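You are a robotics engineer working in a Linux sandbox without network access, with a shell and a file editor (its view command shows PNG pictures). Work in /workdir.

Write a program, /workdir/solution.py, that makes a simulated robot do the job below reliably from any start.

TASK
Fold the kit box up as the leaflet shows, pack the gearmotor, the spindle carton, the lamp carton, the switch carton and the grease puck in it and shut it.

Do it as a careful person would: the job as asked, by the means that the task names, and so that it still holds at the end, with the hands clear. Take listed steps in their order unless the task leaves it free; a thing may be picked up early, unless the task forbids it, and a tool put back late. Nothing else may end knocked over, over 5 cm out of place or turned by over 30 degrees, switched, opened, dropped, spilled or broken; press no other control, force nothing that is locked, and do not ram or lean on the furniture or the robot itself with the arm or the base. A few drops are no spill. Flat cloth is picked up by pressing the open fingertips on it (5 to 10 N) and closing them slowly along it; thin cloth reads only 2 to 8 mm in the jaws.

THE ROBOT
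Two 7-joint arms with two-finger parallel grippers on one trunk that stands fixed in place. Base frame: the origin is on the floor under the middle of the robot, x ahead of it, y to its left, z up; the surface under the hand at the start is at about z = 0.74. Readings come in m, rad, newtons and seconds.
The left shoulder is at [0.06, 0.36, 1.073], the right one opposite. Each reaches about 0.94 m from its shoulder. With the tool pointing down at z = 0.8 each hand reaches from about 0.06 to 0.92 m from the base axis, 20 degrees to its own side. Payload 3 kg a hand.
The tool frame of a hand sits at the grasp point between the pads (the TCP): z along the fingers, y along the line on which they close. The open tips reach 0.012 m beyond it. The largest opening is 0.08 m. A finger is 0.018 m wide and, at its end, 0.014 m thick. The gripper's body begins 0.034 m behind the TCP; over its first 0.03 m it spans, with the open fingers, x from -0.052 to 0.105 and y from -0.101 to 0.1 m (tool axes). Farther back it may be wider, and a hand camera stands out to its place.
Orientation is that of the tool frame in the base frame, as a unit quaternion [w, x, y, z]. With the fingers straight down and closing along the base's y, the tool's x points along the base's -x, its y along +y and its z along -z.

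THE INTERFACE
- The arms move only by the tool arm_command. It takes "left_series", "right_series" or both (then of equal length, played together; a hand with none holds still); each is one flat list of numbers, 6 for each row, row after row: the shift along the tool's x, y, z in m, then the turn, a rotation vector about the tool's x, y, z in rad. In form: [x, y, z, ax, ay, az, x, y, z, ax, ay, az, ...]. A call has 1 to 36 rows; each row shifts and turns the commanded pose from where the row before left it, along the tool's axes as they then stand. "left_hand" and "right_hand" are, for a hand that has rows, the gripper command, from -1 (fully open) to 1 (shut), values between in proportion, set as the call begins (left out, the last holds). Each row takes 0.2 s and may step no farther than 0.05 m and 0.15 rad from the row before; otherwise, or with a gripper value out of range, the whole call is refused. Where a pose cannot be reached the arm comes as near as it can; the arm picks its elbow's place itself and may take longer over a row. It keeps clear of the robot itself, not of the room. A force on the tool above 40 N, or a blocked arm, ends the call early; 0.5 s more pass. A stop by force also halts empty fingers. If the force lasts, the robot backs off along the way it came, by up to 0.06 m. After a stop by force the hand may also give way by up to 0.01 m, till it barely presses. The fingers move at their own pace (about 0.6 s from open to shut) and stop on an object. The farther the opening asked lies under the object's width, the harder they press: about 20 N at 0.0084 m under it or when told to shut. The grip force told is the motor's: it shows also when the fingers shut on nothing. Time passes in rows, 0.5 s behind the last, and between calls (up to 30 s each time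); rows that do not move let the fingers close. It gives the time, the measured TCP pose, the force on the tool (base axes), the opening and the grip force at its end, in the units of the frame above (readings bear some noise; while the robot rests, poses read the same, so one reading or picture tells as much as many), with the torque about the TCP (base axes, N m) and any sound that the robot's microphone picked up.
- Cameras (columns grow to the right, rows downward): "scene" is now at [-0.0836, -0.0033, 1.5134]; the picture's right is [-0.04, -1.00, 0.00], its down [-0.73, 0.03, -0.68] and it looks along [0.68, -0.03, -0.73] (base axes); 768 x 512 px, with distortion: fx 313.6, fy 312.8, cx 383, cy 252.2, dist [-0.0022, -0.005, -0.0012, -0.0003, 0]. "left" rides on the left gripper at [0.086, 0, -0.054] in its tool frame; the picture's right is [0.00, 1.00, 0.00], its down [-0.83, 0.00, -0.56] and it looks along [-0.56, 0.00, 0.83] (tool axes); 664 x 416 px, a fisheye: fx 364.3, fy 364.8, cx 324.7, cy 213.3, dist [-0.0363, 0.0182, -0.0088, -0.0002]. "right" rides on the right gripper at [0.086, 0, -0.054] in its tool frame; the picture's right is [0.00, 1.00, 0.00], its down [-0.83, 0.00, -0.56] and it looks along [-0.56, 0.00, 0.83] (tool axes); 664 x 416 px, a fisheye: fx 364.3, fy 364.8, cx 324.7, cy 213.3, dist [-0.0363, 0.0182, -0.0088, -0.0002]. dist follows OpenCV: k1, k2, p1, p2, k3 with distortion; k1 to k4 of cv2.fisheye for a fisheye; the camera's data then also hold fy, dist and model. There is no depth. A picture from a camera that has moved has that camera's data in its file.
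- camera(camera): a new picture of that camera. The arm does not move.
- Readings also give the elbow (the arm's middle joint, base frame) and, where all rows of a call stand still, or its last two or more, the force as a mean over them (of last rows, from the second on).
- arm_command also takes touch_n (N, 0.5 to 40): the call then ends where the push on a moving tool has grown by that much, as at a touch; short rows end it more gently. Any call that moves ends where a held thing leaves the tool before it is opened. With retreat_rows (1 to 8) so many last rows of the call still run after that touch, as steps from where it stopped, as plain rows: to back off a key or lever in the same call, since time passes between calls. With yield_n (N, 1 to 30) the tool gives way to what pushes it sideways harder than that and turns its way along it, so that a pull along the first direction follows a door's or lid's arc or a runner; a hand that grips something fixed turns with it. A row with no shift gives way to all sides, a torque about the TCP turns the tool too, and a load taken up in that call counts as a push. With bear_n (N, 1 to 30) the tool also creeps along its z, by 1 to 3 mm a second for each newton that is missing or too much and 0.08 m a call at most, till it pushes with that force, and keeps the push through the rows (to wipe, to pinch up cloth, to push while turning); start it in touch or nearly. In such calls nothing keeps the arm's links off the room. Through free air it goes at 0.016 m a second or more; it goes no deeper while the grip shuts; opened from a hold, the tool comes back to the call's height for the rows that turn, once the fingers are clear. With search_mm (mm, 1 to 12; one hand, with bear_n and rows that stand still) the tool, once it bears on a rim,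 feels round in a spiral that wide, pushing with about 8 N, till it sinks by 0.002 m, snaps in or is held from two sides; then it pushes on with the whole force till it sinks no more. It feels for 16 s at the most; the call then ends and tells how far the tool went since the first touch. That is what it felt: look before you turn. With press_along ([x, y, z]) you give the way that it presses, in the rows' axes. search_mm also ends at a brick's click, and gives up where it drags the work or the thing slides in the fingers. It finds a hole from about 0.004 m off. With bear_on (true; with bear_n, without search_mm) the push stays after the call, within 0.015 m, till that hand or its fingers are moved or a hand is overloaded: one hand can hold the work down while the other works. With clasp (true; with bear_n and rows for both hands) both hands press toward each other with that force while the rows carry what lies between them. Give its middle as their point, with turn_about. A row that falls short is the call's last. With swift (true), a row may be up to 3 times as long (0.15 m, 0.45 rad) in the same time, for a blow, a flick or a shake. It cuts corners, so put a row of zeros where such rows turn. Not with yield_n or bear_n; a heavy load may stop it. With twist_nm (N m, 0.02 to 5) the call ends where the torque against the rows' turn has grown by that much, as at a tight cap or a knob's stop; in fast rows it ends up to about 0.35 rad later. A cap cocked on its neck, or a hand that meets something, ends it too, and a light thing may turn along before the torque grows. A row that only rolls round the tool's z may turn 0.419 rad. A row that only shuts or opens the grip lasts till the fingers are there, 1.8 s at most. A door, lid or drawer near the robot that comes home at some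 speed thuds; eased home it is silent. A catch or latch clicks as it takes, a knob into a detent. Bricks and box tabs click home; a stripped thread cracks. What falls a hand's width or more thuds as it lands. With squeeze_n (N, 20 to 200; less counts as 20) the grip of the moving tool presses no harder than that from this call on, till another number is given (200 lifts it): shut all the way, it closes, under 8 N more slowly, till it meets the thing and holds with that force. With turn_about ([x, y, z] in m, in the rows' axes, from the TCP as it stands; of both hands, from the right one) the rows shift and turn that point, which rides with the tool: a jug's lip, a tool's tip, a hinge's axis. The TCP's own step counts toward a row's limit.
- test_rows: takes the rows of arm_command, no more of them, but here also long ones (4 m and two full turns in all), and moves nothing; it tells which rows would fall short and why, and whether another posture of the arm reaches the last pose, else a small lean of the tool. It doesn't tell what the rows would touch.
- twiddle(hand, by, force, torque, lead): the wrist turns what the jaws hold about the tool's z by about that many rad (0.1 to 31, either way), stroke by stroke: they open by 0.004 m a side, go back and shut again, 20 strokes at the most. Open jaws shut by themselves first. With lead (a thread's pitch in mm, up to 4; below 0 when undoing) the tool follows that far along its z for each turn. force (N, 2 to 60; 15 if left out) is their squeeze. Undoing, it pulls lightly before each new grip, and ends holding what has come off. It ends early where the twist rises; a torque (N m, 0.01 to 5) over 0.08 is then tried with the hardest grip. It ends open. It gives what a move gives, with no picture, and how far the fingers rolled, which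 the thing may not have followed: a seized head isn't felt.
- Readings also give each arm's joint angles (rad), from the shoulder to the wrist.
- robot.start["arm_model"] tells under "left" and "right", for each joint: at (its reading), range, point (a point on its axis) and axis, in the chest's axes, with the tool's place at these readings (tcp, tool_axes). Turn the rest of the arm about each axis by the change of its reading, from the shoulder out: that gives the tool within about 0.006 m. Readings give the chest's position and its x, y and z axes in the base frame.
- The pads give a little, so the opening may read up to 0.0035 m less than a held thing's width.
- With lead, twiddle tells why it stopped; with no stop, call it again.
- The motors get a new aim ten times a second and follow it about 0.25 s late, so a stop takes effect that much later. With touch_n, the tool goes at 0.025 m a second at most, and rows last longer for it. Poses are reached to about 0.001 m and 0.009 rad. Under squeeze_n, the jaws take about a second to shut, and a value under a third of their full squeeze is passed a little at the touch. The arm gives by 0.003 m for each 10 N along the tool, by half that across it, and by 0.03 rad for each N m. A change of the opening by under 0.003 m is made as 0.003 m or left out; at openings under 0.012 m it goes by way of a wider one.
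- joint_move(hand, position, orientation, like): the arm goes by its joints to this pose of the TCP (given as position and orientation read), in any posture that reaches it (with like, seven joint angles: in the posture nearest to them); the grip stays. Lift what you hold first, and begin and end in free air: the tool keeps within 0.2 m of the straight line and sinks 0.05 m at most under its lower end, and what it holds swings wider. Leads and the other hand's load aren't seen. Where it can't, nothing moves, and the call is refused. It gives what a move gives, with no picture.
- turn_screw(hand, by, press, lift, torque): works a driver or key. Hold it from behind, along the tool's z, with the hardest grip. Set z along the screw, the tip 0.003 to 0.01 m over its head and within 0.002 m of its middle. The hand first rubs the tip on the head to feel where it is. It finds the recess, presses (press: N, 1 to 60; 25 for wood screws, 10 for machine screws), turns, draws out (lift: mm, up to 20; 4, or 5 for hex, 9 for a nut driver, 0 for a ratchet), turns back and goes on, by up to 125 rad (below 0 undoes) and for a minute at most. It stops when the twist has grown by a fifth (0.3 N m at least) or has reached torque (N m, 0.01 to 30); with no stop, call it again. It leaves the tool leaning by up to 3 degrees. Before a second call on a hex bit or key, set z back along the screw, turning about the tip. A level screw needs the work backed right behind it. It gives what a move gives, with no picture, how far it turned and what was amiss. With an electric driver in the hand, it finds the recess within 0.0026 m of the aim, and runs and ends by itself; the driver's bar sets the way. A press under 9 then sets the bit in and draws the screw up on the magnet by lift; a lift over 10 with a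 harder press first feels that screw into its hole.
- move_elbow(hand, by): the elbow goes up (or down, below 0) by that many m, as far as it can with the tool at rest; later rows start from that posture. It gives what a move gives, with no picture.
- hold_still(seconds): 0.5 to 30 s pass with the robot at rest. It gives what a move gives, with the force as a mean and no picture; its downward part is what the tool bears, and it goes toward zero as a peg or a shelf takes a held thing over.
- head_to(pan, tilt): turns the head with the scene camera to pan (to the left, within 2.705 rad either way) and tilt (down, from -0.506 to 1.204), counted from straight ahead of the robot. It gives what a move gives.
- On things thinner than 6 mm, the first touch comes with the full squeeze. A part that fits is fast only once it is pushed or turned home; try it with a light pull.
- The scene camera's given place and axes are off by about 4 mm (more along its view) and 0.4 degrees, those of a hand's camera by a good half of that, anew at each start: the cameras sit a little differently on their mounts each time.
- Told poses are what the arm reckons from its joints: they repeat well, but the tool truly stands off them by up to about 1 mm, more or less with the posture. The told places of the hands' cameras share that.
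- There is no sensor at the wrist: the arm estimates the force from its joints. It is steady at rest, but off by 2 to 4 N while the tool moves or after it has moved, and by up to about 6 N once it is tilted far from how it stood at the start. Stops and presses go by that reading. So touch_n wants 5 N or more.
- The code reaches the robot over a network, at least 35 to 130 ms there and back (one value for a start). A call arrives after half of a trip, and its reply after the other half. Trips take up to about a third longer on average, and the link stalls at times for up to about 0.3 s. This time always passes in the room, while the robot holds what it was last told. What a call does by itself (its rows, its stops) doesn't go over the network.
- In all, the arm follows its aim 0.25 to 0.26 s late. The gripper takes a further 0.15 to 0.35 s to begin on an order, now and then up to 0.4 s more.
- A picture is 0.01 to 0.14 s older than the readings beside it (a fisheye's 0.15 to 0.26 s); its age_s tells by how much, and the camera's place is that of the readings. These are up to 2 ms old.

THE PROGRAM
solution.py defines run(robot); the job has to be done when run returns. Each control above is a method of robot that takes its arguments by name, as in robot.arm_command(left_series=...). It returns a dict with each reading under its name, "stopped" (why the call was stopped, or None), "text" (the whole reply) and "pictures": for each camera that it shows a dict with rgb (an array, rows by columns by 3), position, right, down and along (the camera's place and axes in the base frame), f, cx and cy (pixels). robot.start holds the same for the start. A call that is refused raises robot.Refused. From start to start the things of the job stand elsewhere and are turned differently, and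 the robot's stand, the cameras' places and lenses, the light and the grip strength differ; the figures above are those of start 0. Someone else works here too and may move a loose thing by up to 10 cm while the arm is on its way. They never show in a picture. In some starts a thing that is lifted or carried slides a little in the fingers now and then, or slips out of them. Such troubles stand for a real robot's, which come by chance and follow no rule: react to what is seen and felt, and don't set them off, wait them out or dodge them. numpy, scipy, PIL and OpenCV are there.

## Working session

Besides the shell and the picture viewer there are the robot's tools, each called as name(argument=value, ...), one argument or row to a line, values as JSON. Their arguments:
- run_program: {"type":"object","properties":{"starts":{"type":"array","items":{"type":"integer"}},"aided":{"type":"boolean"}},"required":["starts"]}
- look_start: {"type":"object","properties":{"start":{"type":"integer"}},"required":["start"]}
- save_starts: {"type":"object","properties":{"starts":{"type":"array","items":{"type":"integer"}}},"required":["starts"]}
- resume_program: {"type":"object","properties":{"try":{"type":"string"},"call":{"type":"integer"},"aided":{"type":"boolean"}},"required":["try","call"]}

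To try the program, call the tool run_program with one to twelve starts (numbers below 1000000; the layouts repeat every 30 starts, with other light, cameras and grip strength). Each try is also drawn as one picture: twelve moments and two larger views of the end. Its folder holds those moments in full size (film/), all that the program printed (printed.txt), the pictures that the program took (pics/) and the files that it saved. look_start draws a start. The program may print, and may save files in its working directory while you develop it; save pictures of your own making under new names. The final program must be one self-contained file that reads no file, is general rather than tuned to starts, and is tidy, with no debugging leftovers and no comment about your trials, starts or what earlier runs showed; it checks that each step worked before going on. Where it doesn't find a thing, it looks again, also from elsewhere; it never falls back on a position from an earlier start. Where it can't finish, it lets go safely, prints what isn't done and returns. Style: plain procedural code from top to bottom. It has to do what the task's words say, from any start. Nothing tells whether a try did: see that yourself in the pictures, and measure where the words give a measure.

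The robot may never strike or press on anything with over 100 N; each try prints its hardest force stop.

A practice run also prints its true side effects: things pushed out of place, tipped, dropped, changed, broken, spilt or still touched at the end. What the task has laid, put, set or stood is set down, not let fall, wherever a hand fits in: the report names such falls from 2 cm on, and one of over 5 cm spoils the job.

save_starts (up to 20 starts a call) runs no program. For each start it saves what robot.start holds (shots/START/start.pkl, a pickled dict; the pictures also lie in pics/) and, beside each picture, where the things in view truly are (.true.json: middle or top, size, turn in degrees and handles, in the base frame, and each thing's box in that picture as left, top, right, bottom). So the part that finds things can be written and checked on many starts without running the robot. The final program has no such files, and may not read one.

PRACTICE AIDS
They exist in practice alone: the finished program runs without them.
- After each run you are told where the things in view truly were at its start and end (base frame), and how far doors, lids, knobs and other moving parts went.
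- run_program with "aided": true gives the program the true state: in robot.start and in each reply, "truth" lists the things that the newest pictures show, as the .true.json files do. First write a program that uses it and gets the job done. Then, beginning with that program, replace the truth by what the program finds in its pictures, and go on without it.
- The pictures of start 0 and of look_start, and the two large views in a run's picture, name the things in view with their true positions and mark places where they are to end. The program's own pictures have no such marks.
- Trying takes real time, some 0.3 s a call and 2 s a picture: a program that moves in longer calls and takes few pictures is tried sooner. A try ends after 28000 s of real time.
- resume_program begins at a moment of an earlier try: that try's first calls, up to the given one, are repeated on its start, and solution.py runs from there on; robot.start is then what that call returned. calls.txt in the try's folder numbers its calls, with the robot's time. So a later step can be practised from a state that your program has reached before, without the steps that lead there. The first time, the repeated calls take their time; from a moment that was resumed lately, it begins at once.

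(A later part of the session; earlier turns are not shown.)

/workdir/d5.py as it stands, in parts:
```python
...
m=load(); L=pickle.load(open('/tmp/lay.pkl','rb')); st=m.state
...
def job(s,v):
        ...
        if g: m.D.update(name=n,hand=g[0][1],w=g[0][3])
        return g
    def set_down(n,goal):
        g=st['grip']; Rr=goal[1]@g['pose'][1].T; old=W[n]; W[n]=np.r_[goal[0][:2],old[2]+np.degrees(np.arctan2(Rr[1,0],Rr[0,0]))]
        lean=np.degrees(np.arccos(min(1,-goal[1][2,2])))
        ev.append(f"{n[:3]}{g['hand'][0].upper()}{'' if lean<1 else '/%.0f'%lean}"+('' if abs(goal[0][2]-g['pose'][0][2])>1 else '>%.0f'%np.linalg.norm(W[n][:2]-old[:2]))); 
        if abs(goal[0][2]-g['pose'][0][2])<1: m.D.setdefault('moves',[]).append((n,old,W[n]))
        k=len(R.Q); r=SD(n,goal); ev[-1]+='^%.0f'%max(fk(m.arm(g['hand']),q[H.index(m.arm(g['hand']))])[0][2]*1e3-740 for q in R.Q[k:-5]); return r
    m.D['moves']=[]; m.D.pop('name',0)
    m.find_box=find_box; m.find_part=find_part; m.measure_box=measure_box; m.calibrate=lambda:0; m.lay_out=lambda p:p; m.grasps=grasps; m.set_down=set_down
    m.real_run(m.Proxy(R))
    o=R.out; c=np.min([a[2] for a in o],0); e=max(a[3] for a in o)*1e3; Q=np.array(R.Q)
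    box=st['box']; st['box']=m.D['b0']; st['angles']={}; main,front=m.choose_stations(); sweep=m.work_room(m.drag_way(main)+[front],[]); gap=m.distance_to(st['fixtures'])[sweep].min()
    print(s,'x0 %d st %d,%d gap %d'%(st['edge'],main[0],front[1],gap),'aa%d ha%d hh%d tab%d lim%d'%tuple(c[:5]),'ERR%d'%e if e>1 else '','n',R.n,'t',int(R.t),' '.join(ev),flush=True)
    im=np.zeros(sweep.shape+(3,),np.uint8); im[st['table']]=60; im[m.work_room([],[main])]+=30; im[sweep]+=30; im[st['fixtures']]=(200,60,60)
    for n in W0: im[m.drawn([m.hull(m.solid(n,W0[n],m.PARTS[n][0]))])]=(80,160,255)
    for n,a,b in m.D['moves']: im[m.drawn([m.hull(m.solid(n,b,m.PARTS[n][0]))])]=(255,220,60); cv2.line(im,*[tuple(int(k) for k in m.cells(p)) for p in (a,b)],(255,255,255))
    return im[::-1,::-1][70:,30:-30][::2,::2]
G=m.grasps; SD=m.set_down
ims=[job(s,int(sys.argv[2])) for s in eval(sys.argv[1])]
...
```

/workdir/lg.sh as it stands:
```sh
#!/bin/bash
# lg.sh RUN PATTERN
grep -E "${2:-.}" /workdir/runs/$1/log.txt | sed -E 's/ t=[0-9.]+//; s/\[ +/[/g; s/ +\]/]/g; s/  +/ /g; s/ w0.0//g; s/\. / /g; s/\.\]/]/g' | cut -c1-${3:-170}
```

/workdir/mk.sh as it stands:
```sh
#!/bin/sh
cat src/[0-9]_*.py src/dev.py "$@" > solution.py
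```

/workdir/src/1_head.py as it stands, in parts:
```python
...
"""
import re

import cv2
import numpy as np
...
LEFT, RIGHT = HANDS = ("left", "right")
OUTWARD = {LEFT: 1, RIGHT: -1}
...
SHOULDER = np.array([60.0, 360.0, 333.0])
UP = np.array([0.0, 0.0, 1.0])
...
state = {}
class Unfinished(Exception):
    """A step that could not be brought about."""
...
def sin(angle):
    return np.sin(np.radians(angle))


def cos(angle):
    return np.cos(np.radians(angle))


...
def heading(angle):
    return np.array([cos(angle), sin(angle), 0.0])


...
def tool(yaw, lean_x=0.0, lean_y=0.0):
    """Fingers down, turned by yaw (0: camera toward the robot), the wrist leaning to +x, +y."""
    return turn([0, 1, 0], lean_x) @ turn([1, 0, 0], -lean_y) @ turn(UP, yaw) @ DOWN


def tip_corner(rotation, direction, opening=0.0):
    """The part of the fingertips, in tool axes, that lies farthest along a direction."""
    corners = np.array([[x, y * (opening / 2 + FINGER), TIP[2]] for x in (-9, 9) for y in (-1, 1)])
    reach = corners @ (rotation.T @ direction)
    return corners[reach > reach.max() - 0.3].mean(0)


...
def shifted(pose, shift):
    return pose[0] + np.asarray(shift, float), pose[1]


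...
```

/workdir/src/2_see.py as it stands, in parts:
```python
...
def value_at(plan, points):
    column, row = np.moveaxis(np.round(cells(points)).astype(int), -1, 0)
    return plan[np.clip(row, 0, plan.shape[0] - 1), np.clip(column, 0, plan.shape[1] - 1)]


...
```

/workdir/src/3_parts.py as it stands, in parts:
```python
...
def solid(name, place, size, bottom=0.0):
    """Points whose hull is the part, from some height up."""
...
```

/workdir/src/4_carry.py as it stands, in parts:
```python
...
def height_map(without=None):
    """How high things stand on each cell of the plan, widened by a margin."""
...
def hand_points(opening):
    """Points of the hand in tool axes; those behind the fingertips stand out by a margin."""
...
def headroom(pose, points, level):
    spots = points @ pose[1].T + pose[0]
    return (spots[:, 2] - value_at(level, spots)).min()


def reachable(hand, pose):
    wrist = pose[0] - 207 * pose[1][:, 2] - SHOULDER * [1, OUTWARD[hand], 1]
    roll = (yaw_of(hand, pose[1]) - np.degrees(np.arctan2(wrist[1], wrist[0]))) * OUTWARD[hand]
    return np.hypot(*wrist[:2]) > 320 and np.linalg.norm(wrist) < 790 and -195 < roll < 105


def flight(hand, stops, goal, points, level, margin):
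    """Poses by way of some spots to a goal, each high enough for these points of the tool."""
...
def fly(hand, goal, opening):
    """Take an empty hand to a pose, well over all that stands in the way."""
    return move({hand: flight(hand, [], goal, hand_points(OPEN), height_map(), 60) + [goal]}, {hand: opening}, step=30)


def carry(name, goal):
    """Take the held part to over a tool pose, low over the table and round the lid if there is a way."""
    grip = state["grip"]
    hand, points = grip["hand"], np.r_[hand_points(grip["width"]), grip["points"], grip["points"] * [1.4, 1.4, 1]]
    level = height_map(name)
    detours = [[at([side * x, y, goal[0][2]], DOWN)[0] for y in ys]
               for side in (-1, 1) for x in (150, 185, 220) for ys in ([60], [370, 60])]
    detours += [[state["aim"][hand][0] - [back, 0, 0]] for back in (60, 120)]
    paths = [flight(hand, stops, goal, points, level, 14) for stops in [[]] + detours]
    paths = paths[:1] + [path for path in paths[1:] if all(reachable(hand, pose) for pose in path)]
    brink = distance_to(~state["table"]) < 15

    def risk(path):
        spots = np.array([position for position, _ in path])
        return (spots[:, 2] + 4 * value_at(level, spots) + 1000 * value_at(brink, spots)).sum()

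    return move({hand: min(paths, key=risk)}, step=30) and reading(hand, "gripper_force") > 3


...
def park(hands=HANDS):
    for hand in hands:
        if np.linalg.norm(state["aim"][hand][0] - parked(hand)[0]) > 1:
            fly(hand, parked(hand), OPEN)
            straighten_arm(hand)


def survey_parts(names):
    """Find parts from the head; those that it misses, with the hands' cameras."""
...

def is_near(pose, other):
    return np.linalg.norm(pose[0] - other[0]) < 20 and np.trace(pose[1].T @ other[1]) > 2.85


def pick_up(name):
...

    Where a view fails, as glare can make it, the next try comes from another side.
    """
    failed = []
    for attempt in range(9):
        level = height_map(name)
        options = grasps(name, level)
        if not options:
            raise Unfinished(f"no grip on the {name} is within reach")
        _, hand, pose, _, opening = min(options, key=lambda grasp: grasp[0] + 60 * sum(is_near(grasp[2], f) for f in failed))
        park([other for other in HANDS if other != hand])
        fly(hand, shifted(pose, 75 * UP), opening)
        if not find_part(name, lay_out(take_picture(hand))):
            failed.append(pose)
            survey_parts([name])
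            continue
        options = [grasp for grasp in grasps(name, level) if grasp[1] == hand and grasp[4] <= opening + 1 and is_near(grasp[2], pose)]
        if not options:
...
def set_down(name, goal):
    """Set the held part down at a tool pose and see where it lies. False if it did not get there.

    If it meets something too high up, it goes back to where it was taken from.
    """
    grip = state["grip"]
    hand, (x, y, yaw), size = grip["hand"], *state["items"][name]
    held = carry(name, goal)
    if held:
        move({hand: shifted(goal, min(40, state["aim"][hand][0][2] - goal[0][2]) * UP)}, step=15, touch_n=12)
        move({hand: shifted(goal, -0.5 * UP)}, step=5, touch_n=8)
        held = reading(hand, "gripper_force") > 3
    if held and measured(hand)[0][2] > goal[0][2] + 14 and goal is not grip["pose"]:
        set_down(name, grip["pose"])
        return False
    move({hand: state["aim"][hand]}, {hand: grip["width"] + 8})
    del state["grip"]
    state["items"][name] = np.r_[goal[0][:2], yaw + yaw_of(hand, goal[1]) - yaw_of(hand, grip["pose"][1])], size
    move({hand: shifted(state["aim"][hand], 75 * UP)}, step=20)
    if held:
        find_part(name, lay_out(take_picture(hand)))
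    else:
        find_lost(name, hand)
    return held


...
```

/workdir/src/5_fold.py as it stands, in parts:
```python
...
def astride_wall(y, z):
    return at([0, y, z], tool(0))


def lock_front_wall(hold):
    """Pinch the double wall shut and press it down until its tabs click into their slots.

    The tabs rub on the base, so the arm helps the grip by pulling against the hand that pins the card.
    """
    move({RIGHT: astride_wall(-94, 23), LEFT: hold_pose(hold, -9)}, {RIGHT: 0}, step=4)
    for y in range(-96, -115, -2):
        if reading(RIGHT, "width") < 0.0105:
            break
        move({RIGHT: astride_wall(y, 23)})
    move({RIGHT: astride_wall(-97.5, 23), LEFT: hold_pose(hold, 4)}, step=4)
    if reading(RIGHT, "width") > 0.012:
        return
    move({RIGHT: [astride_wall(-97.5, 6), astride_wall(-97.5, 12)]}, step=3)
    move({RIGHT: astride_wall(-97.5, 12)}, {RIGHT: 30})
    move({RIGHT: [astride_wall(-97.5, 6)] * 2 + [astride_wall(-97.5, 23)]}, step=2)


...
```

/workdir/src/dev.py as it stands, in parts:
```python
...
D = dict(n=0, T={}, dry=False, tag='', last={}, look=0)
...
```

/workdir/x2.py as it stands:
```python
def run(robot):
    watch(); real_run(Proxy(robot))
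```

run_program(
  starts=[5,14,3,4],
  aided=true,
)

```text
start 5: the program ran to its end; ended at 709 s after 343 calls; force stops 6, the hardest at 43 N; side effects: none; picture: runs/061_start5/film.png
truly, at the start (base frame, m): kit box middle [0.682, -0.032, 0.741], turned 16.0 degrees; gearmotor middle [0.684, 0.517, 0.756], turned -162.0 degrees; kit box inside top [0.682, -0.03, 0.743], turned 16.0 degrees; spindle carton middle [0.633, -0.418, 0.757], turned 41.0 degrees; lamp carton middle [0.892, -0.376, 0.756], turned 3.0 degrees; switch carton middle [0.881, -0.207, 0.751], turned 156.0 degrees; grease puck middle [0.808, 0.323, 0.755], turned -97.0 degrees; kit box left front ear middle [0.6, -0.187, 0.741], turned to -0.0 degrees (shut 90.0, open 0.0); kit box left lid wing middle [0.508, 0.179, 0.741], turned to 0.0 degrees (shut 90.0, open 0.0); kit box left back ear middle [0.532, 0.057, 0.741], turned to 0.0 degrees (shut 90.0, open 0.0); kit box inner wall middle [0.73, -0.205, 0.741], turned to 0.0 degrees (shut 90.0, open 0.0); kit box wall top middle [0.723, -0.179, 0.741], turned to 0.0 degrees (shut 90.0, open 0.0); kit box lid middle [0.616, 0.206, 0.741], turned to 0.0 degrees (shut 90.0, open 0.0); kit box front wall middle [0.716, -0.153, 0.741], turned to -0.0 degrees (shut 90.0, open 0.0); kit box back wall middle [0.648, 0.09, 0.741], turned to -0.0 degrees (shut 90.0, open 0.0); kit box left side middle [0.566, -0.064, 0.741], turned to 0.0 degrees (shut 90.0, open 0.0)
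truly, at the end (base frame, m): kit box wall top middle [0.592, -0.212, 0.79], turned to 89.1 degrees (shut 90.0, open 0.0); kit box front wall middle [0.592, -0.215, 0.766], turned to 89.4 degrees (shut 90.0, open 0.0); kit box inner wall middle [0.592, -0.208, 0.766], turned to 90.1 degrees (shut 90.0, open 0.0); kit box lid flap middle [0.592, -0.203, 0.766], turned to 86.1 degrees (shut 90.0, open 0.0); kit box left side middle [0.494, -0.114, 0.766], turned to 89.7 degrees (shut 90.0, open 0.0); kit box left lid wing middle [0.5, -0.11, 0.769], turned to 95.4 degrees (shut 90.0, open 0.0)
truly, parts that move: kit box left front ear turns from 90 (shut) to 0 (open) degrees: -0 at the start, -27.9 to 168.8 on the way, 89.6 at the end; kit box left lid wing turns from 90 (shut) to 0 (open) degrees: 0 at the start, -0.4 to 170.9 on the way, 95.4 at the end; kit box left back ear turns from 90 (shut) to 0 (open) degrees: 0 at the start, -27.9 to 171.8 on the way, 89.4 at the end; kit box inner wall turns from 90 (shut) to 0 (open) degrees: 0 at the start, 0 to 109.1 on the way, 90.1 at the end; kit box wall top turns from 90 (shut) to 0 (open) degrees: 0 at the start, -0.1 to 97.2 on the way, 89.1 at the end; kit box lid turns from 90 (shut) to 0 (open) degrees: 0 at the start, -0.1 to 93.6 on the way, 93.6 at the end; kit box front wall turns from 90 (shut) to 0 (open) degrees: -0 at the start, -0 to 90 on the way, 89.4 at the end; kit box back wall turns from 90 (shut) to 0 (open) degrees: -0 at the start, -0.4 to 90.5 on the way, 87.5 at the end
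The box is folded, packed and shut.

start 14: the program ran to its end; ended at 749 s after 361 calls; force stops 6, the hardest at 44 N; side effects: none; picture: runs/061_start14/film.png
truly, at the start (base frame, m): kit box middle [0.645, -0.025, 0.741], turned 52.0 degrees; gearmotor middle [0.484, 0.382, 0.756], turned -39.0 degrees; kit box inside top [0.644, -0.024, 0.743], turned 52.0 degrees; spindle carton middle [0.532, -0.357, 0.757], turned 135.0 degrees; lamp carton middle [0.578, -0.263, 0.756], turned 164.0 degrees; switch carton middle [0.686, -0.427, 0.751], turned -173.0 degrees; grease puck middle [0.578, 0.374, 0.755], turned -36.0 degrees; kit box right lid wing middle [0.519, 0.217, 0.741], turned to 0.0 degrees (shut 90.0, open 0.0); kit box left side middle [0.571, -0.119, 0.741], turned to 0.0 degrees (shut 90.0, open 0.0); kit box right back ear middle [0.622, 0.147, 0.741], turned to 0.0 degrees (shut 90.0, open 0.0); kit box left front ear middle [0.671, -0.198, 0.741], turned to 0.0 degrees (shut 90.0, open 0.0); kit box lid middle [0.452, 0.128, 0.741], turned to -0.0 degrees (shut 90.0, open 0.0); kit box back wall middle [0.547, 0.053, 0.741], turned to -0.0 degrees (shut 90.0, open 0.0); kit box left back ear middle [0.473, -0.042, 0.741], turned to 0.0 degrees (shut 90.0, open 0.0); kit box right side middle [0.72, 0.07, 0.741], turned to -0.0 degrees (shut 90.0, open 0.0); kit box lid flap middle [0.361, 0.2, 0.741], turned to -0.0 degrees (shut 90.0, open 0.0)
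truly, at the end (base frame, m): kit box wall top middle [0.592, -0.209, 0.79], turned to 88.5 degrees (shut 90.0, open 0.0); kit box front wall middle [0.592, -0.213, 0.766], turned to 89.4 degrees (shut 90.0, open 0.0); kit box inner wall middle [0.592, -0.206, 0.766], turned to 90.6 degrees (shut 90.0, open 0.0); kit box lid flap middle [0.592, -0.201, 0.767], turned to 86.4 degrees (shut 90.0, open 0.0); kit box left side middle [0.494, -0.112, 0.766], turned to 89.6 degrees (shut 90.0, open 0.0)
truly, parts that move: kit box right lid wing turns from 90 (shut) to 0 (open) degrees: 0 at the start, 0 to 172 on the way, 96.6 at the end; kit box left side turns from 90 (shut) to 0 (open) degrees: 0 at the start, 0 to 143.1 on the way, 89.6 at the end; kit box right back ear turns from 90 (shut) to 0 (open) degrees: 0 at the start, -27.9 to 169.4 on the way, 89.5 at the end; kit box left front ear turns from 90 (shut) to 0 (open) degrees: 0 at the start, -19.2 to 169.1 on the way, 89.6 at the end; kit box lid turns from 90 (shut) to 0 (open) degrees: -0 at the start, -0 to 93.2 on the way, 93.2 at the end; kit box back wall turns from 90 (shut) to 0 (open) degrees: -0 at the start, -0.3 to 90.5 on the way, 87.5 at the end; kit box left back ear turns from 90 (shut) to 0 (open) degrees: 0 at the start, -19.1 to 172 on the way, 89.4 at the end; kit box right side turns from 90 (shut) to 0 (open) degrees: -0 at the start, -0 to 146.9 on the way, 89.3 at the end
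The box is folded, packed and shut.

start 3: the program ran to its end; ended at 787 s after 390 calls; force stops 8, the hardest at 45 N; side effects: none; picture: runs/061_start3/film.png
truly, at the start (base frame, m): kit box middle [0.565, -0.038, 0.741], turned -26.0 degrees; gearmotor middle [0.664, 0.382, 0.756], turned 64.0 degrees; kit box inside top [0.565, -0.037, 0.743], turned -26.0 degrees; spindle carton middle [0.631, -0.359, 0.757], turned -130.0 degrees; lamp carton middle [0.622, -0.486, 0.756], turned -170.0 degrees; switch carton middle [0.49, -0.403, 0.751], turned -97.0 degrees; grease puck middle [0.545, 0.388, 0.755], turned -75.0 degrees; kit box inner wall middle [0.486, -0.2, 0.741], turned to 0.0 degrees (shut 90.0, open 0.0); kit box wall top middle [0.498, -0.176, 0.741], turned to 0.0 degrees (shut 90.0, open 0.0); kit box front wall middle [0.51, -0.152, 0.741], turned to -0.0 degrees (shut 90.0, open 0.0); kit box lid middle [0.672, 0.183, 0.741], turned to 0.0 degrees (shut 90.0, open 0.0); kit box back wall middle [0.62, 0.075, 0.741], turned to -0.0 degrees (shut 90.0, open 0.0); kit box right lid wing middle [0.773, 0.138, 0.741], turned to 0.0 degrees (shut 90.0, open 0.0); kit box right front ear middle [0.618, -0.206, 0.741], turned to -0.0 degrees (shut 90.0, open 0.0); kit box right back ear middle [0.728, 0.022, 0.741], turned to 0.0 degrees (shut 90.0, open 0.0); kit box left front ear middle [0.401, -0.1, 0.741], turned to -0.0 degrees (shut 90.0, open 0.0)
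truly, at the end (base frame, m): kit box middle [0.565, -0.115, 0.741], turned 0.0 degrees; kit box wall top middle [0.565, -0.213, 0.79], turned to 89.0 degrees (shut 90.0, open 0.0); kit box front wall middle [0.565, -0.217, 0.766], turned to 89.4 degrees (shut 90.0, open 0.0); kit box inner wall middle [0.565, -0.209, 0.766], turned to 90.1 degrees (shut 90.0, open 0.0); kit box left side middle [0.469, -0.115, 0.766], turned to 89.8 degrees (shut 90.0, open 0.0); kit box left lid wing middle [0.475, -0.111, 0.769], turned to 96.1 degrees (shut 90.0, open 0.0); kit box lid middle [0.565, -0.108, 0.788], turned to 93.3 degrees (shut 90.0, open 0.0)
truly, parts that move: kit box inner wall turns from 90 (shut) to 0 (open) degrees: 0 at the start, 0 to 109.5 on the way, 90.1 at the end; kit box wall top turns from 90 (shut) to 0 (open) degrees: 0 at the start, -0.1 to 97.9 on the way, 89 at the end; kit box front wall turns from 90 (shut) to 0 (open) degrees: -0 at the start, -0 to 90.6 on the way, 89.4 at the end; kit box lid turns from 90 (shut) to 0 (open) degrees: 0 at the start, -1.2 to 93.3 on the way, 93.3 at the end; kit box back wall turns from 90 (shut) to 0 (open) degrees: -0 at the start, -0.4 to 90.6 on the way, 87.5 at the end; kit box right lid wing turns from 90 (shut) to 0 (open) degrees: 0 at the start, 0 to 172 on the way, 96.9 at the end; kit box right front ear turns from 90 (shut) to 0 (open) degrees: -0 at the start, -35.5 to 168.6 on the way, 89.6 at the end; kit box right back ear turns from 90 (shut) to 0 (open) degrees: 0 at the start, -35.4 to 169.3 on the way, 89.5 at the end
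The box is folded, packed and shut.

start 4: the program ran to its end; ended at 824 s after 401 calls; force stops 6, the hardest at 52 N; side effects: none; picture: runs/061_start4/film.png
truly, at the start (base frame, m): kit box middle [0.568, -0.111, 0.741], turned 3.0 degrees; gearmotor middle [0.458, 0.394, 0.756], turned -148.0 degrees; kit box inside top [0.568, -0.11, 0.743], turned 3.0 degrees; spindle carton middle [0.526, -0.386, 0.757], turned -97.0 degrees; lamp carton middle [0.575, -0.473, 0.756], turned -122.0 degrees; switch carton middle [0.801, -0.406, 0.751], turned 125.0 degrees; grease puck middle [0.662, 0.34, 0.755], turned 50.0 degrees; kit box left front ear middle [0.453, -0.244, 0.741], turned to -0.0 degrees (shut 90.0, open 0.0); kit box inner wall middle [0.576, -0.291, 0.741], turned to 0.0 degrees (shut 90.0, open 0.0); kit box wall top middle [0.575, -0.264, 0.741], turned to 0.0 degrees (shut 90.0, open 0.0); kit box front wall middle [0.574, -0.237, 0.741], turned to -0.0 degrees (shut 90.0, open 0.0); kit box left back ear middle [0.441, 0.008, 0.741], turned to 0.0 degrees (shut 90.0, open 0.0); kit box left lid wing middle [0.445, 0.133, 0.741], turned to 0.0 degrees (shut 90.0, open 0.0); kit box left side middle [0.447, -0.117, 0.741], turned to 0.0 degrees (shut 90.0, open 0.0); kit box back wall middle [0.562, 0.014, 0.741], turned to -0.0 degrees (shut 90.0, open 0.0); kit box lid middle [0.556, 0.135, 0.741], turned to 0.0 degrees (shut 90.0, open 0.0)
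truly, at the end (base frame, m): kit box wall top middle [0.574, -0.212, 0.79], turned to 88.3 degrees (shut 90.0, open 0.0); kit box front wall middle [0.574, -0.215, 0.766], turned to 89.4 degrees (shut 90.0, open 0.0); kit box inner wall middle [0.574, -0.208, 0.766], turned to 90.8 degrees (shut 90.0, open 0.0); kit box lid flap middle [0.574, -0.204, 0.767], turned to 86.5 degrees (shut 90.0, open 0.0); kit box left side middle [0.475, -0.116, 0.766], turned to 89.7 degrees (shut 90.0, open 0.0); kit box left lid wing middle [0.481, -0.112, 0.769], turned to 92.8 degrees (shut 90.0, open 0.0)
truly, parts that move: kit box left front ear turns from 90 (shut) to 0 (open) degrees: -0 at the start, -27.9 to 172 on the way, 89.6 at the end; kit box inner wall turns from 90 (shut) to 0 (open) degrees: 0 at the start, 0 to 109.2 on the way, 90.8 at the end; kit box wall top turns from 90 (shut) to 0 (open) degrees: 0 at the start, -0.2 to 97.2 on the way, 88.3 at the end; kit box front wall turns from 90 (shut) to 0 (open) degrees: -0 at the start, -0.3 to 90.7 on the way, 89.4 at the end; kit box left back ear turns from 90 (shut) to 0 (open) degrees: 0 at the start, -27.9 to 172 on the way, 89.4 at the end; kit box left lid wing turns from 90 (shut) to 0 (open) degrees: 0 at the start, 0 to 169.2 on the way, 92.8 at the end; kit box left side turns from 90 (shut) to 0 (open) degrees: 0 at the start, 0 to 146.6 on the way, 89.7 at the end; kit box back wall turns from 90 (shut) to 0 (open) degrees: -0 at the start, -0.3 to 90.6 on the way, 87.7 at the end
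The box is folded, packed and shut.
```

```bash
cd /workdir && cp -r src src_061; for r in 4 3; do echo == $r; ./lg.sh 061_start$r 'BOX|STOP|NOT|BIG|False|TIPPED|REFUSED|reach|thud' 150; done
```

```text
== 4
[31] set_down:874 r:[-12 -400 36.2] F[2 0 2] w31.0 g14 STOP stopped in row 2 (right hand): the force on the tool changed by as much as was asked; the 
[34] set_down:874 r:[-8.4 -361.6 35.5] F[2 0 0] w31.0 g14 STOP stopped in row 2 (right hand): the force on the tool changed by as much as was asked; t
[72] set_down:874 l:[-103.7 560 16.8] F[0 0 -1] w48.8 g24 STOP stopped in row 3 (left hand): the force on the tool changed by as much as was asked; th
BOX q1.00 [563.5 -108.8 -0.1] err [-0.5 2.2 -0.1] 
BOX q0.99 [562 -112.4 -0.8] err [-1 -0.4 0.2] fs=84/84 ffe=-14/-16 fbe=-16/-16
BOX q0.95 [565.1 -112 -1.8] err [-0.9 -0 0.2] ns=84/83 nfe=-9/-11 nbe=-10/-11
[135] sweep_ear:1090 l:[-65 115.6 41] F[-2 0 1] STOP stopped in row 17 (right hand): the force on the tool passed its limit at 40 N (the readings are 
[136] sweep_ear:1090 l:[-65.2 107.4 39.2] F[0 1 1] r:[-5.7 -150.9 15.5] F[1 0 3] w79.9 STOP stopped in row 8 (right hand): the force on the tool passe
BOX q0.97 [571 -121 -1.7] err [-1 0 0.3] fs=78/77 ns=70/69 fbe=86/86 nbe=91/92
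BOX q0.94 [572.8 -111.1 -0.7] err [-1.2 -0.1 0.3] fs=84/85 ns=84/84 ffe=82/82 nfe=92/91
BOX q0.92 [574.2 -110.4 -0.4] err [-0.8 -0.4 -0.4] fw=22/24
[185] roll_front_wall:1169 r:[2.5 -95.9 56.7] F[3 2 6] w43.6 STOP stopped in row 4 (right hand): the force on the tool passed its limit at 52 N (the r
[188] lock_front_wall:1192 l:[-5.4 163.9 16.1] F[-1 1 2] w79.9 r:[-1 -92.2 23.6] F[1 1 7] w8.9 g40 STOP stopped in row 1 (left hand): the force on the
[191] lock_front_wall:1200 r:[1.1 -96.8 23.2] F[0 2 4] w8.9 g40 STOP stopped in row 7 (right hand): the force on the tool passed its limit at 43 N (th
[192] lock_front_wall:1200 l:[-8 165.3 19.8] F[0 0 -2] w79.9 r:[2.4 -96.9 22.9] F[-1 0 5] w8.9 g40 STOP stopped in row 7 (right hand): the force on th
BOX q0.89 [578.8 -110.1 -0.6] err [-1.2 -1.1 -0.6] fs=88/89 ns=90/89
BOX q0.89 [562.3 -110.3 -0.1] err [-0.7 -0.3 -0.1] 
BOX q0.88 [561.8 -109 0.1] err [-1.2 -0 0.1] fw=98/98
BOX q0.82 [569.6 -109.5 1.2] err [-1.4 -0.5 0.2] nw=96/95
BOX q0.80 [574 -111.7 2] err [-1 -1.7 -0] flap=64/65
BOX q0.75 [576.3 -113.5 1.1] err [-1.7 -1.5 0.1] bw=28/91 lid=3/2
PART gearmo left True miss 0.2 [450.9 428.5 211.9] err [-19.1 25.5 -0.1] BIG
[304] set_down:874 l:[-36.6 44.9 20] F[0 1 -1] w48.8 g23 STOP stopped in row 9 (left hand): the force on the tool changed by as much as was asked; the
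[353] set_down:874 r:[-51.3 -40.7 22.6] F[0 1 1] w33.7 g16 STOP stopped in row 9 (right hand): the force on the tool changed by as much as was asked; 
BOX q0.73 [576.2 -113.2 1.1] err [-1.8 -1.2 0.1] 
BOX q0.71 [572.3 -113.3 1.6] err [0.3 -0.3 0.6] bw=88/88 lid=90/93
PART gearmo scene False miss 2.8
PART gearmo left False miss 2.8
PART gearmo right False miss 2.8
PART spindl scene False miss 3.8
PART spindl left False miss 3.8
PART spindl right False miss 3.8
PART lamp c scene False miss 3.8
PART lamp c left False miss 3.8
PART lamp c right False miss 3.8
PART switch scene False miss 3.8
PART switch left False miss 3.8
PART switch right False miss 3.8
PART grease scene False miss 2.8
PART grease left False miss 2.8
PART grease right False miss 2.8
== 3
PART gearmo left False miss 2.8
[51] slide_flat_card:1370 l:[-143.7 173.3 13.8] F[2 0 1] w9.9 r:[108.8 -180.3 15.1] F[0 1 1] STOP stopped in row 5 (left hand): the force on the tool 
BOX q0.96 [557.9 -108.7 -0.1] err [-0.1 0.3 -0.1] 
BOX q0.98 [557 -111.3 -0.7] err [0 0.7 0.3] fs=84/84 ffe=-12/-14 fbe=-14/-14
[106] fold_panel:1032 l:[-147.1 7.2 15.8] F[0 -1 0] STOP stopped in row 4 (right hand): the force on the tool passed its limit at 40 N (the readings a
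BOX q0.97 [560.1 -111.5 -1.7] err [0.1 0.5 0.3] ns=82/82 nfe=-8/-10 nbe=-8/-10
PART spindl scene True miss 3.7 [712.6 -408.8 17.9] TIPPED err [-0.4 -3.8 -32.1]
[129] sweep_ear:1090 l:[-62.8 107.4 40.4] F[1 0 1] STOP stopped in row 20 (right hand): the force on the tool passed its limit at 40 N (the readings a
BOX q0.97 [562.1 -114.3 -2.1] err [0.1 0.7 -0.1] fs=77/77 ns=73/73 fbe=86/86 nbe=88/88
BOX q0.95 [563 -114.2 -1.9] err [-0 0.8 0.1] fs=84/84 ns=84/83 ffe=86/86 nfe=88/89
BOX q0.94 [564.2 -113.4 -2] err [-0.8 0.6 0] fw=22/22
[183] lock_front_wall:1196 r:[0.3 -100.2 25.7] F[0 -1 1] w9.2 g25 STOP stopped in row 1 (left hand): the force on the tool passed its limit at 40 N (t
[186] lock_front_wall:1200 r:[2 -97.1 24.5] F[2 0 4] w9.2 g35 STOP stopped in row 6 (right hand): the force on the tool passed its limit at 44 N (the 
[187] lock_front_wall:1200 l:[-8.1 164.2 19.7] F[1 -1 1] w79.9 r:[3.1 -97.2 24.2] F[-1 -1 4] w9.2 g34 STOP stopped in row 8 (right hand): the force on
[188] lock_front_wall:1200 l:[-8.2 164.3 19.7] F[1 0 0] w79.9 r:[4.4 -97.2 24] F[-2 0 7] w9.2 g35 STOP stopped in row 8 (right hand): the force on the
[189] lock_front_wall:1200 l:[-7.9 164.4 20] F[0 -1 0] w79.9 r:[5.7 -97.3 23.8] F[-1 1 8] w9.2 g35 STOP stopped in row 8 (right hand): the force on th
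BOX q0.89 [569.7 -112.3 -2.3] err [-0.3 0.7 -0.3] fs=89/89 ns=90/89
BOX q0.87 [569 -110.4 -2.1] err [-0 0.6 -0.1] fw=97/97
BOX q0.82 [577.3 -111.5 -0.9] err [-0.7 0.5 0.1] nw=97/96
BOX q0.83 [563.3 -111.1 -0.1] err [-0.7 -0.1 -0.1] 
BOX q0.82 [567.5 -112.8 0.6] err [-0.5 0.2 0.6] flap=63/64
BOX q0.80 [569.3 -113.8 0] err [-0.7 -0.8 0] bw=24/91 lid=3/-1
BOX q0.78 [569.5 -113.7 0] err [-0.5 -0.7 0] 
BOX q0.74 [566 -113.7 0] err [1 1.3 0] bw=88/88 lid=90/93
PART gearmo scene False miss 2.8
PART gearmo left False miss 2.8
PART gearmo right False miss 2.8
PART spindl scene False miss 3.8
PART spindl left False miss 3.8
PART spindl right False miss 3.8
PART lamp c scene False miss 3.8
PART lamp c left False miss 3.8
PART lamp c right False miss 3.8
PART switch scene False miss 3.8
PART switch left False miss 3.8
PART switch right False miss 3.8
PART grease scene False miss 2.8
PART grease left False miss 2.8
PART grease right False miss 2.8
```

View /workdir/runs/061_start4/film.png

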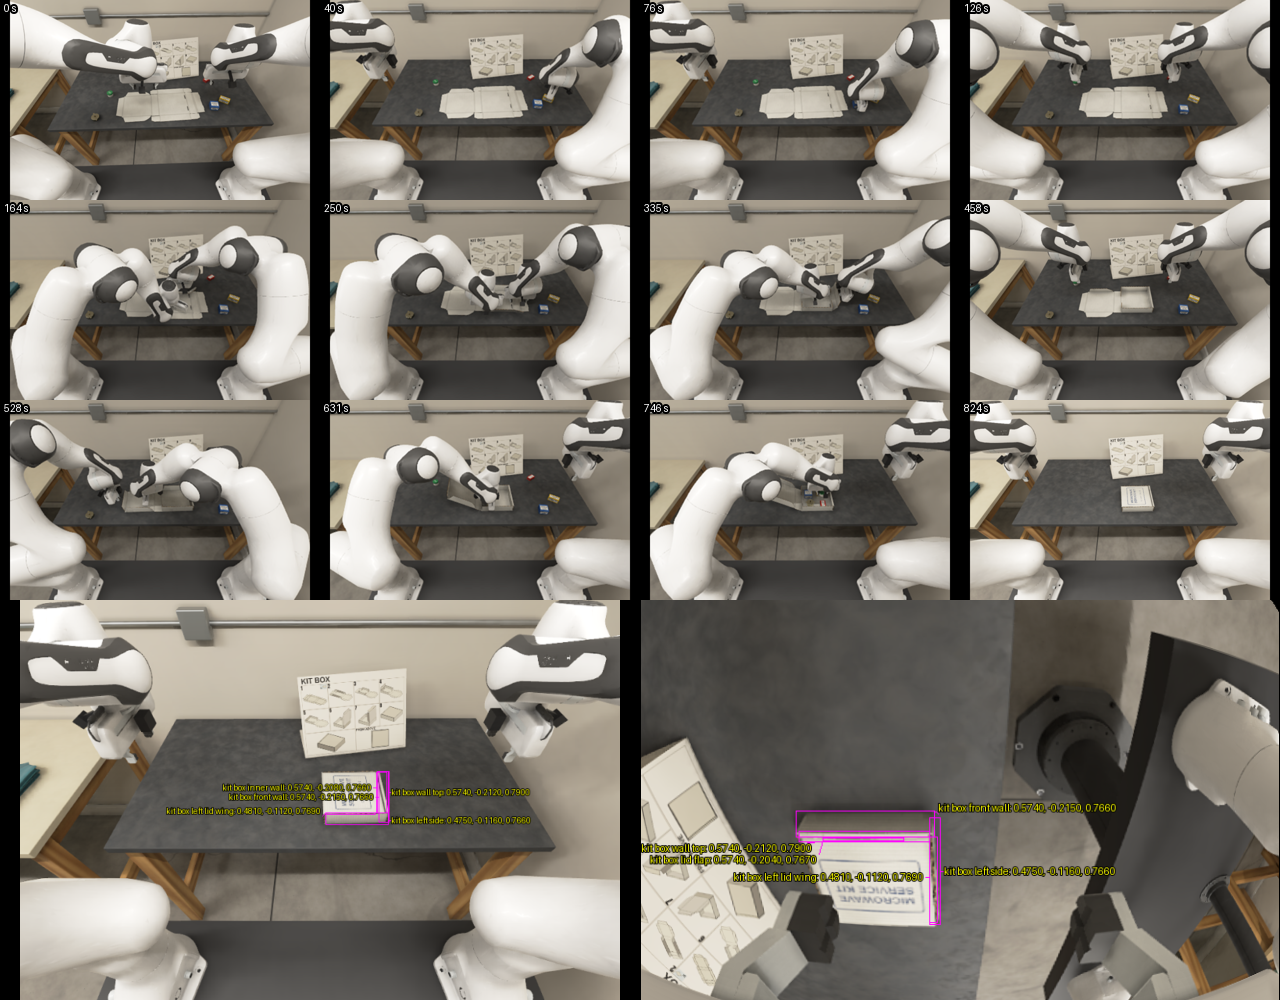

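```bash
cd /workdir && ./lg.sh 061_start4 . 230 | sed -n '/^\[22\]/,/^\[48\]/p' | cut -c1-210; ./lg.sh 061_start4 . 200 | sed -n '/^\[183\]/,/^\[198\]/p'; for r in 5 14; do ./lg.sh 061_start$r 'STOP|NOT|BIG|TIPPED|REFUSED|reach|thud' 130; done
```

```text
[22] park:809 l:[-92.2 535.3 351.3] F[-1 0 0] w79.5 
[23] pick_up:842 r:[-9.2 -361 97.4] F[-1 -1 1] w56.1 
PART lamp c right True miss 1.2 [574 -471.7 58.4] err [-1 1.3 0.4]
[25] pick_up:851 r:[-8.5 -361.9 68] F[0 2 3] w56.1 
[26] pick_up:852 r:[-8.7 -362 21.7] F[1 2 1] w56.1 
[28] pick_up:853 r:[-8.8 -361.9 21.8] F[1 1 1] w31.4 g12 
[29] carry:780 r:[-12.1 -400.1 36.3] F[1 0 3] w31.0 g15 
[30] set_down:873 r:[-12 -400 36.3] F[1 0 3] w31.0 g14 
[31] set_down:874 r:[-12 -400 36.2] F[2 0 2] w31.0 g14 STOP stopped in row 2 (right hand): the force on the tool changed by as much as was asked; the commanded 
[32] carry:780 r:[-8.2 -361.7 36] F[1 0 3] w31.0 g15 
[33] set_down:873 r:[-8.2 -361.5 36] F[2 0 4] w31.0 g14 
[34] set_down:874 r:[-8.4 -361.6 35.5] F[2 0 0] w31.0 g14 STOP stopped in row 2 (right hand): the force on the tool changed by as much as was asked; the commanded 
[35] set_down:879 r:[-8.2 -361.5 35.6] F[1 1 0] w40.3 
[36] set_down:882 r:[-8.8 -361.5 110.1] F[0 2 2] w40.3 
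PART lamp c right True miss 1.2 [573.9 -468.8 58.2] err [-1.1 1.2 0.2]
[38] park:809 l:[-92.2 535.3 350] F[-1 0 0] w79.5 
[39] pick_up:842 r:[-8.5 -359.1 97.3] F[0 4 2] w56.1 
PART lamp c right True miss 1.2 [573.8 -468.8 58.3] err [-1.2 1.2 0.3]
[41] pick_up:851 r:[-8.8 -358.1 67.3] F[0 0 2] w56.1 
[42] pick_up:852 r:[-8.9 -359.1 22.1] F[2 0 2] w56.1 
[44] pick_up:853 r:[-9.1 -359.1 22] F[2 0 2] w31.4 g16 
[45] carry:780 r:[-12.2 -400.4 36.2] F[1 1 0] w31.4 g15 
[46] set_down:873 r:[-12.2 -400.5 36.2] F[2 1 1] w31.4 g15 
[47] set_down:874 r:[-11.8 -400.5 22.2] F[1 2 1] w31.4 g15 
[48] set_down:879 r:[-11.9 -400.4 22.1] F[1 2 1] w40.3 
[183] roll_front_wall:1167 r:[-0.2 -137.8 96.9] F[3 -2 1] w43.6 
[184] roll_front_wall:1168 r:[0.4 -98.6 55.1] F[-3 1 13] w44.2 
[185] roll_front_wall:1169 r:[2.5 -95.9 56.7] F[3 2 6] w43.6 STOP stopped in row 4 (right hand): the force on the tool passed its limit at 52 N (the readings are from 
[186] roll_front_wall:1169 l:[-6.1 163.9 15.8] F[-4 3 22] w79.9 r:[-1.4 -98.5 22.4] F[0 4 3] w43.9 
[187] roll_front_wall:1170 r:[-1.4 -92.8 21.8] F[3 4 4] w26.4 g2 
[188] lock_front_wall:1192 l:[-5.4 163.9 16.1] F[-1 1 2] w79.9 r:[-1 -92.2 23.6] F[1 1 7] w8.9 g40 STOP stopped in row 1 (left hand): the force on the tool passed its limit at 40 N (the readings are f
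[189] lock_front_wall:1192 l:[-5.5 163.9 15.8] F[-1 2 17] w79.9 r:[-1 -92.3 23.6] F[-3 4 8] w8.9 g40 
[190] lock_front_wall:1197 l:[-8.2 164.2 19.2] F[0 1 -1] w79.9 r:[0 -96.4 23.6] F[-2 2 6] w8.9 g40 
[191] lock_front_wall:1200 r:[1.1 -96.8 23.2] F[0 2 4] w8.9 g40 STOP stopped in row 7 (right hand): the force on the tool passed its limit at 43 N (the readings are from 
[192] lock_front_wall:1200 l:[-8 165.3 19.8] F[0 0 -2] w79.9 r:[2.4 -96.9 22.9] F[-1 0 5] w8.9 g40 STOP stopped in row 7 (right hand): the force on the tool passed its limit at 42 N (the readings are 
[193] lock_front_wall:1200 l:[-8.7 164.5 19.4] F[0 0 -2] w79.9 r:[2.7 -96.9 22.6] F[-2 -2 27] w9.2 g40 
[194] lock_front_wall:1201 r:[2.6 -96.9 22.5] F[1 0 1] w30.0 
[195] lock_front_wall:1202 r:[-0.3 -97.2 22.2] F[2 0 2] w30.0 heard: click, click
[196] roll_front_wall:1178 r:[-0.3 -97.1 22.1] F[2 0 2] w30.0 
[197] roll_front_wall:1179 l:[-8.6 164.2 95.2] F[0 0 0] w79.9 r:[-0.5 -97.8 102] F[2 0 1] w30.0 
[198] inspect:1332 l:[-11.9 340 235] F[0 0 -1] w79.9 r:[-8.1 -169.9 234.1] F[1 0 1] w30.0 
[90] sweep_ear:1090 r:[66.1 -102.9 41] F[1 0 2] STOP stopped in row 22 (left hand): the force on the tool passed its limit at 40 N
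[129] lock_front_wall:1196 r:[-1 -100.4 25] F[0 1 3] w9.0 g36 STOP stopped in row 1 (left hand): the force on the tool passed its 
[132] lock_front_wall:1200 r:[2.4 -96.9 24.2] F[0 0 3] w9.1 g36 STOP stopped in row 7 (right hand): the force on the tool passed i
[133] lock_front_wall:1200 l:[-8.1 165 19.3] F[-1 1 0] w79.7 r:[3.7 -97.5 23.5] F[0 0 6] w9.1 g36 STOP stopped in row 8 (right han
[134] lock_front_wall:1200 l:[-7.7 165.4 20.1] F[-1 -1 -1] w79.7 r:[4.7 -96.9 23.5] F[-1 0 7] w9.1 g36 STOP stopped in row 8 (righ
[135] lock_front_wall:1200 l:[-8 164.5 19] F[-1 -2 0] w79.7 r:[6 -97.1 23.2] F[-1 0 9] w9.1 g36 STOP stopped in row 8 (right hand)
PART gearmo left True miss 0.2 [680.6 518.1 17.9] err [39.6 1.1 -1.1] BIG
NOT IN PLACE gearmotor
[237] set_down:874 l:[-36.5 46.6 21.9] F[-1 1 2] w49.0 g19 STOP stopped in row 9 (left hand): the force on the tool changed by as 
[18] set_down:874 r:[-388.8 -125.7 23.7] F[-1 2 1] w53.0 g12 STOP stopped in row 3 (right hand): the force on the tool changed by 
[56] set_down:874 r:[-421.2 -244.4 21.3] F[-1 1 0] w31.2 g15 STOP stopped in row 4 (right hand): the force on the tool changed by 
[62] slide_flat_card:1371 l:[130.1 12.4 14.5] F[0 2 2] r:[-277.2 -18.5 13.7] F[-1 0 -3] STOP stopped in row 32 (right hand): the f
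[63] slide_flat_card:1371 l:[122.1 6.5 14.6] F[0 1 0] r:[-285.3 -24.9 13.7] F[-2 0 -2] STOP stopped in row 4 (right hand): the for
[179] lock_front_wall:1200 r:[2.1 -96.5 25.1] F[-3 0 3] w9.0 g41 STOP stopped in row 6 (right hand): the force on the tool passed 
[180] lock_front_wall:1200 l:[-8.2 165.4 20] F[-3 1 0] w80.0 r:[3.3 -96.5 24.8] F[-3 -1 4] w9.0 g41 STOP stopped in row 8 (right h
[181] lock_front_wall:1200 l:[-8.1 165.5 20] F[-2 1 0] w80.0 r:[4.5 -96.6 24.7] F[-1 -1 5] w9.0 g41 STOP stopped in row 8 (right h
[182] lock_front_wall:1200 l:[-8.3 165.4 20] F[-3 1 0] w80.0 r:[5.7 -96.7 24.5] F[-3 0 7] w9.0 g41 STOP stopped in row 8 (right ha
[280] set_down:874 l:[-35.3 46.5 21] F[-2 0 4] w48.8 g25 STOP stopped in row 9 (left hand): the force on the tool changed by as mu
[317] set_down:874 r:[-51.8 -40 21.7] F[-1 1 -1] w33.5 g16 STOP stopped in row 9 (right hand): the force on the tool changed by as
```

```bash
cd /workdir && python3 - <<'E'
s=open('src/4_carry.py').read()
s=s.replace("goal[0][2] + 14 and goal is not","goal[0][2] + 18 and goal is not")
s=s.replace('''    level = height_map(name)
    detours =''','''    level = height_map(name)
    level += 10 * (level > 10)
    detours =''').replace("flight(hand, stops, goal, points, level, 14)","flight(hand, stops, goal, points, level, 16)")
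s=s.replace('''def is_near(pose, other):''','''def pull_nearer(name):
    """Slide a part that no grip reaches toward the robot, with a fingertip on its top."""
    (x, y, _), size = state["items"][name]
    hand = LEFT if y > 0 else RIGHT
    bearing = np.degrees(np.arctan2(SHOULDER[1] * OUTWARD[hand] - y, SHOULDER[0] - x))
    level, without, body = height_map(), height_map(name), solid(name, *state["items"][name])
    for lean, swerve, yaw in product((10, 18, 26, 34, 42), (0, 30, -30, 60, -60, 90, -90), range(0, 360, 15)):
        rotation, way = tool(yaw, lean * cos(bearing), lean * sin(bearing)), heading(bearing + swerve)
        start = [x, y, size[2]] - 5 * way - rotation @ tip_corner(rotation, -UP), rotation
        if reachable(hand, shifted(start, 30 * UP)) and all(
                reachable(hand, shifted(start, far * way)) and value_at(without, body + far * way).max() < 1
                and headroom(shifted(start, far * way), hand_points(0)[18:], level) > 0 for far in (0, 25, 50, 75, 100)):
            break
    else:
        raise Unfinished(f"the {name} is out of reach")
    park([other for other in HANDS if other != hand])
    fly(hand, shifted(start, 20 * UP), 0)
    if not move({hand: shifted(start, -5 * UP)}, step=3, touch_n=6):
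        pressed = shifted(state["aim"][hand], -3 * UP)
        move({hand: [pressed, shifted(pressed, 100 * way)]}, step=8)
    move({hand: shifted(state["aim"][hand], 30 * UP)}, step=15)
    survey_parts([name])


def is_near(pose, other):''')
s=s.replace('''            raise Unfinished(f"no grip on the {name} is within reach")
''','''            pull_nearer(name)
            continue
''')
open('src/4_carry.py','w').write(s)
s=open('src/1_head.py').read()
s=s.replace("import re\n","import re\nfrom itertools import product\n")
open('src/1_head.py','w').write(s)
s=open('src/5_fold.py').read()
s=s.replace("move({RIGHT: [astride_wall(-97.5, 6), astride_wall(-97.5, 12)]}, step=3)\n    move({RIGHT: astride_wall(-97.5, 12)}, {RIGHT: 30})","move({RIGHT: [astride_wall(-97.5, 10), astride_wall(-97.5, 13)]}, step=3, retries=0)\n    move({RIGHT: astride_wall(-97.5, 13)}, {RIGHT: 30})")
open('src/5_fold.py','w').write(s)
s=open('d5.py').read()
s=s.replace("    m.D['moves']=[];","""    def pull(n):
        k=len(R.Q); SP=m.survey_parts; m.survey_parts=lambda a:0; mv=m.move
        def move(g,*a,**o):
            r=mv(g,*a,**o)
            if o.get('step')==8: w=list(g.values())[0]; W[n]=W[n]+(w[1][0]-w[0][0]); ev.append('PULL%s lean%.0f'%(np.round(w[1][0]-w[0][0]),np.degrees(np.arccos(-w[0][1][2,2]))))
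            return r and 'touch_n' not in o
        m.move=move
        try: PN(n)
        finally: m.move=mv; m.survey_parts=SP
        SP([n])
    m.pull_nearer=pull
    m.D['moves']=[];""").replace("G=m.grasps;","PN=m.pull_nearer; G=m.grasps;")
open('d5.py','w').write(s)
E
./mk.sh x2.py; python3 d5.py "(18,)" 1 a | cut -c1-250
```

```text
230 pull_nearer:846 aa 480 ha 552 hh 999 tab 18 lim 17 q6 6 err 2 BAD [-0.  -0.5 -0.1  2.5 -0.1  1.1 -1.7] [ 0.2  1.1 -0.1  1.4  0.   0.1 -0.9]
The box is folded, packed and shut.
18 x0 477 st 587,-110 gap 78 aa25 ha41 hh11 tab13 lim17 ERR1 n 310 t 615 spiR>91^40 geaL>25^33 geaL^146 spiR^100 PULL[-90.  43.   0.] lean34 lamR/12>187^40 lamR^98 swiR^95 greL^179
```

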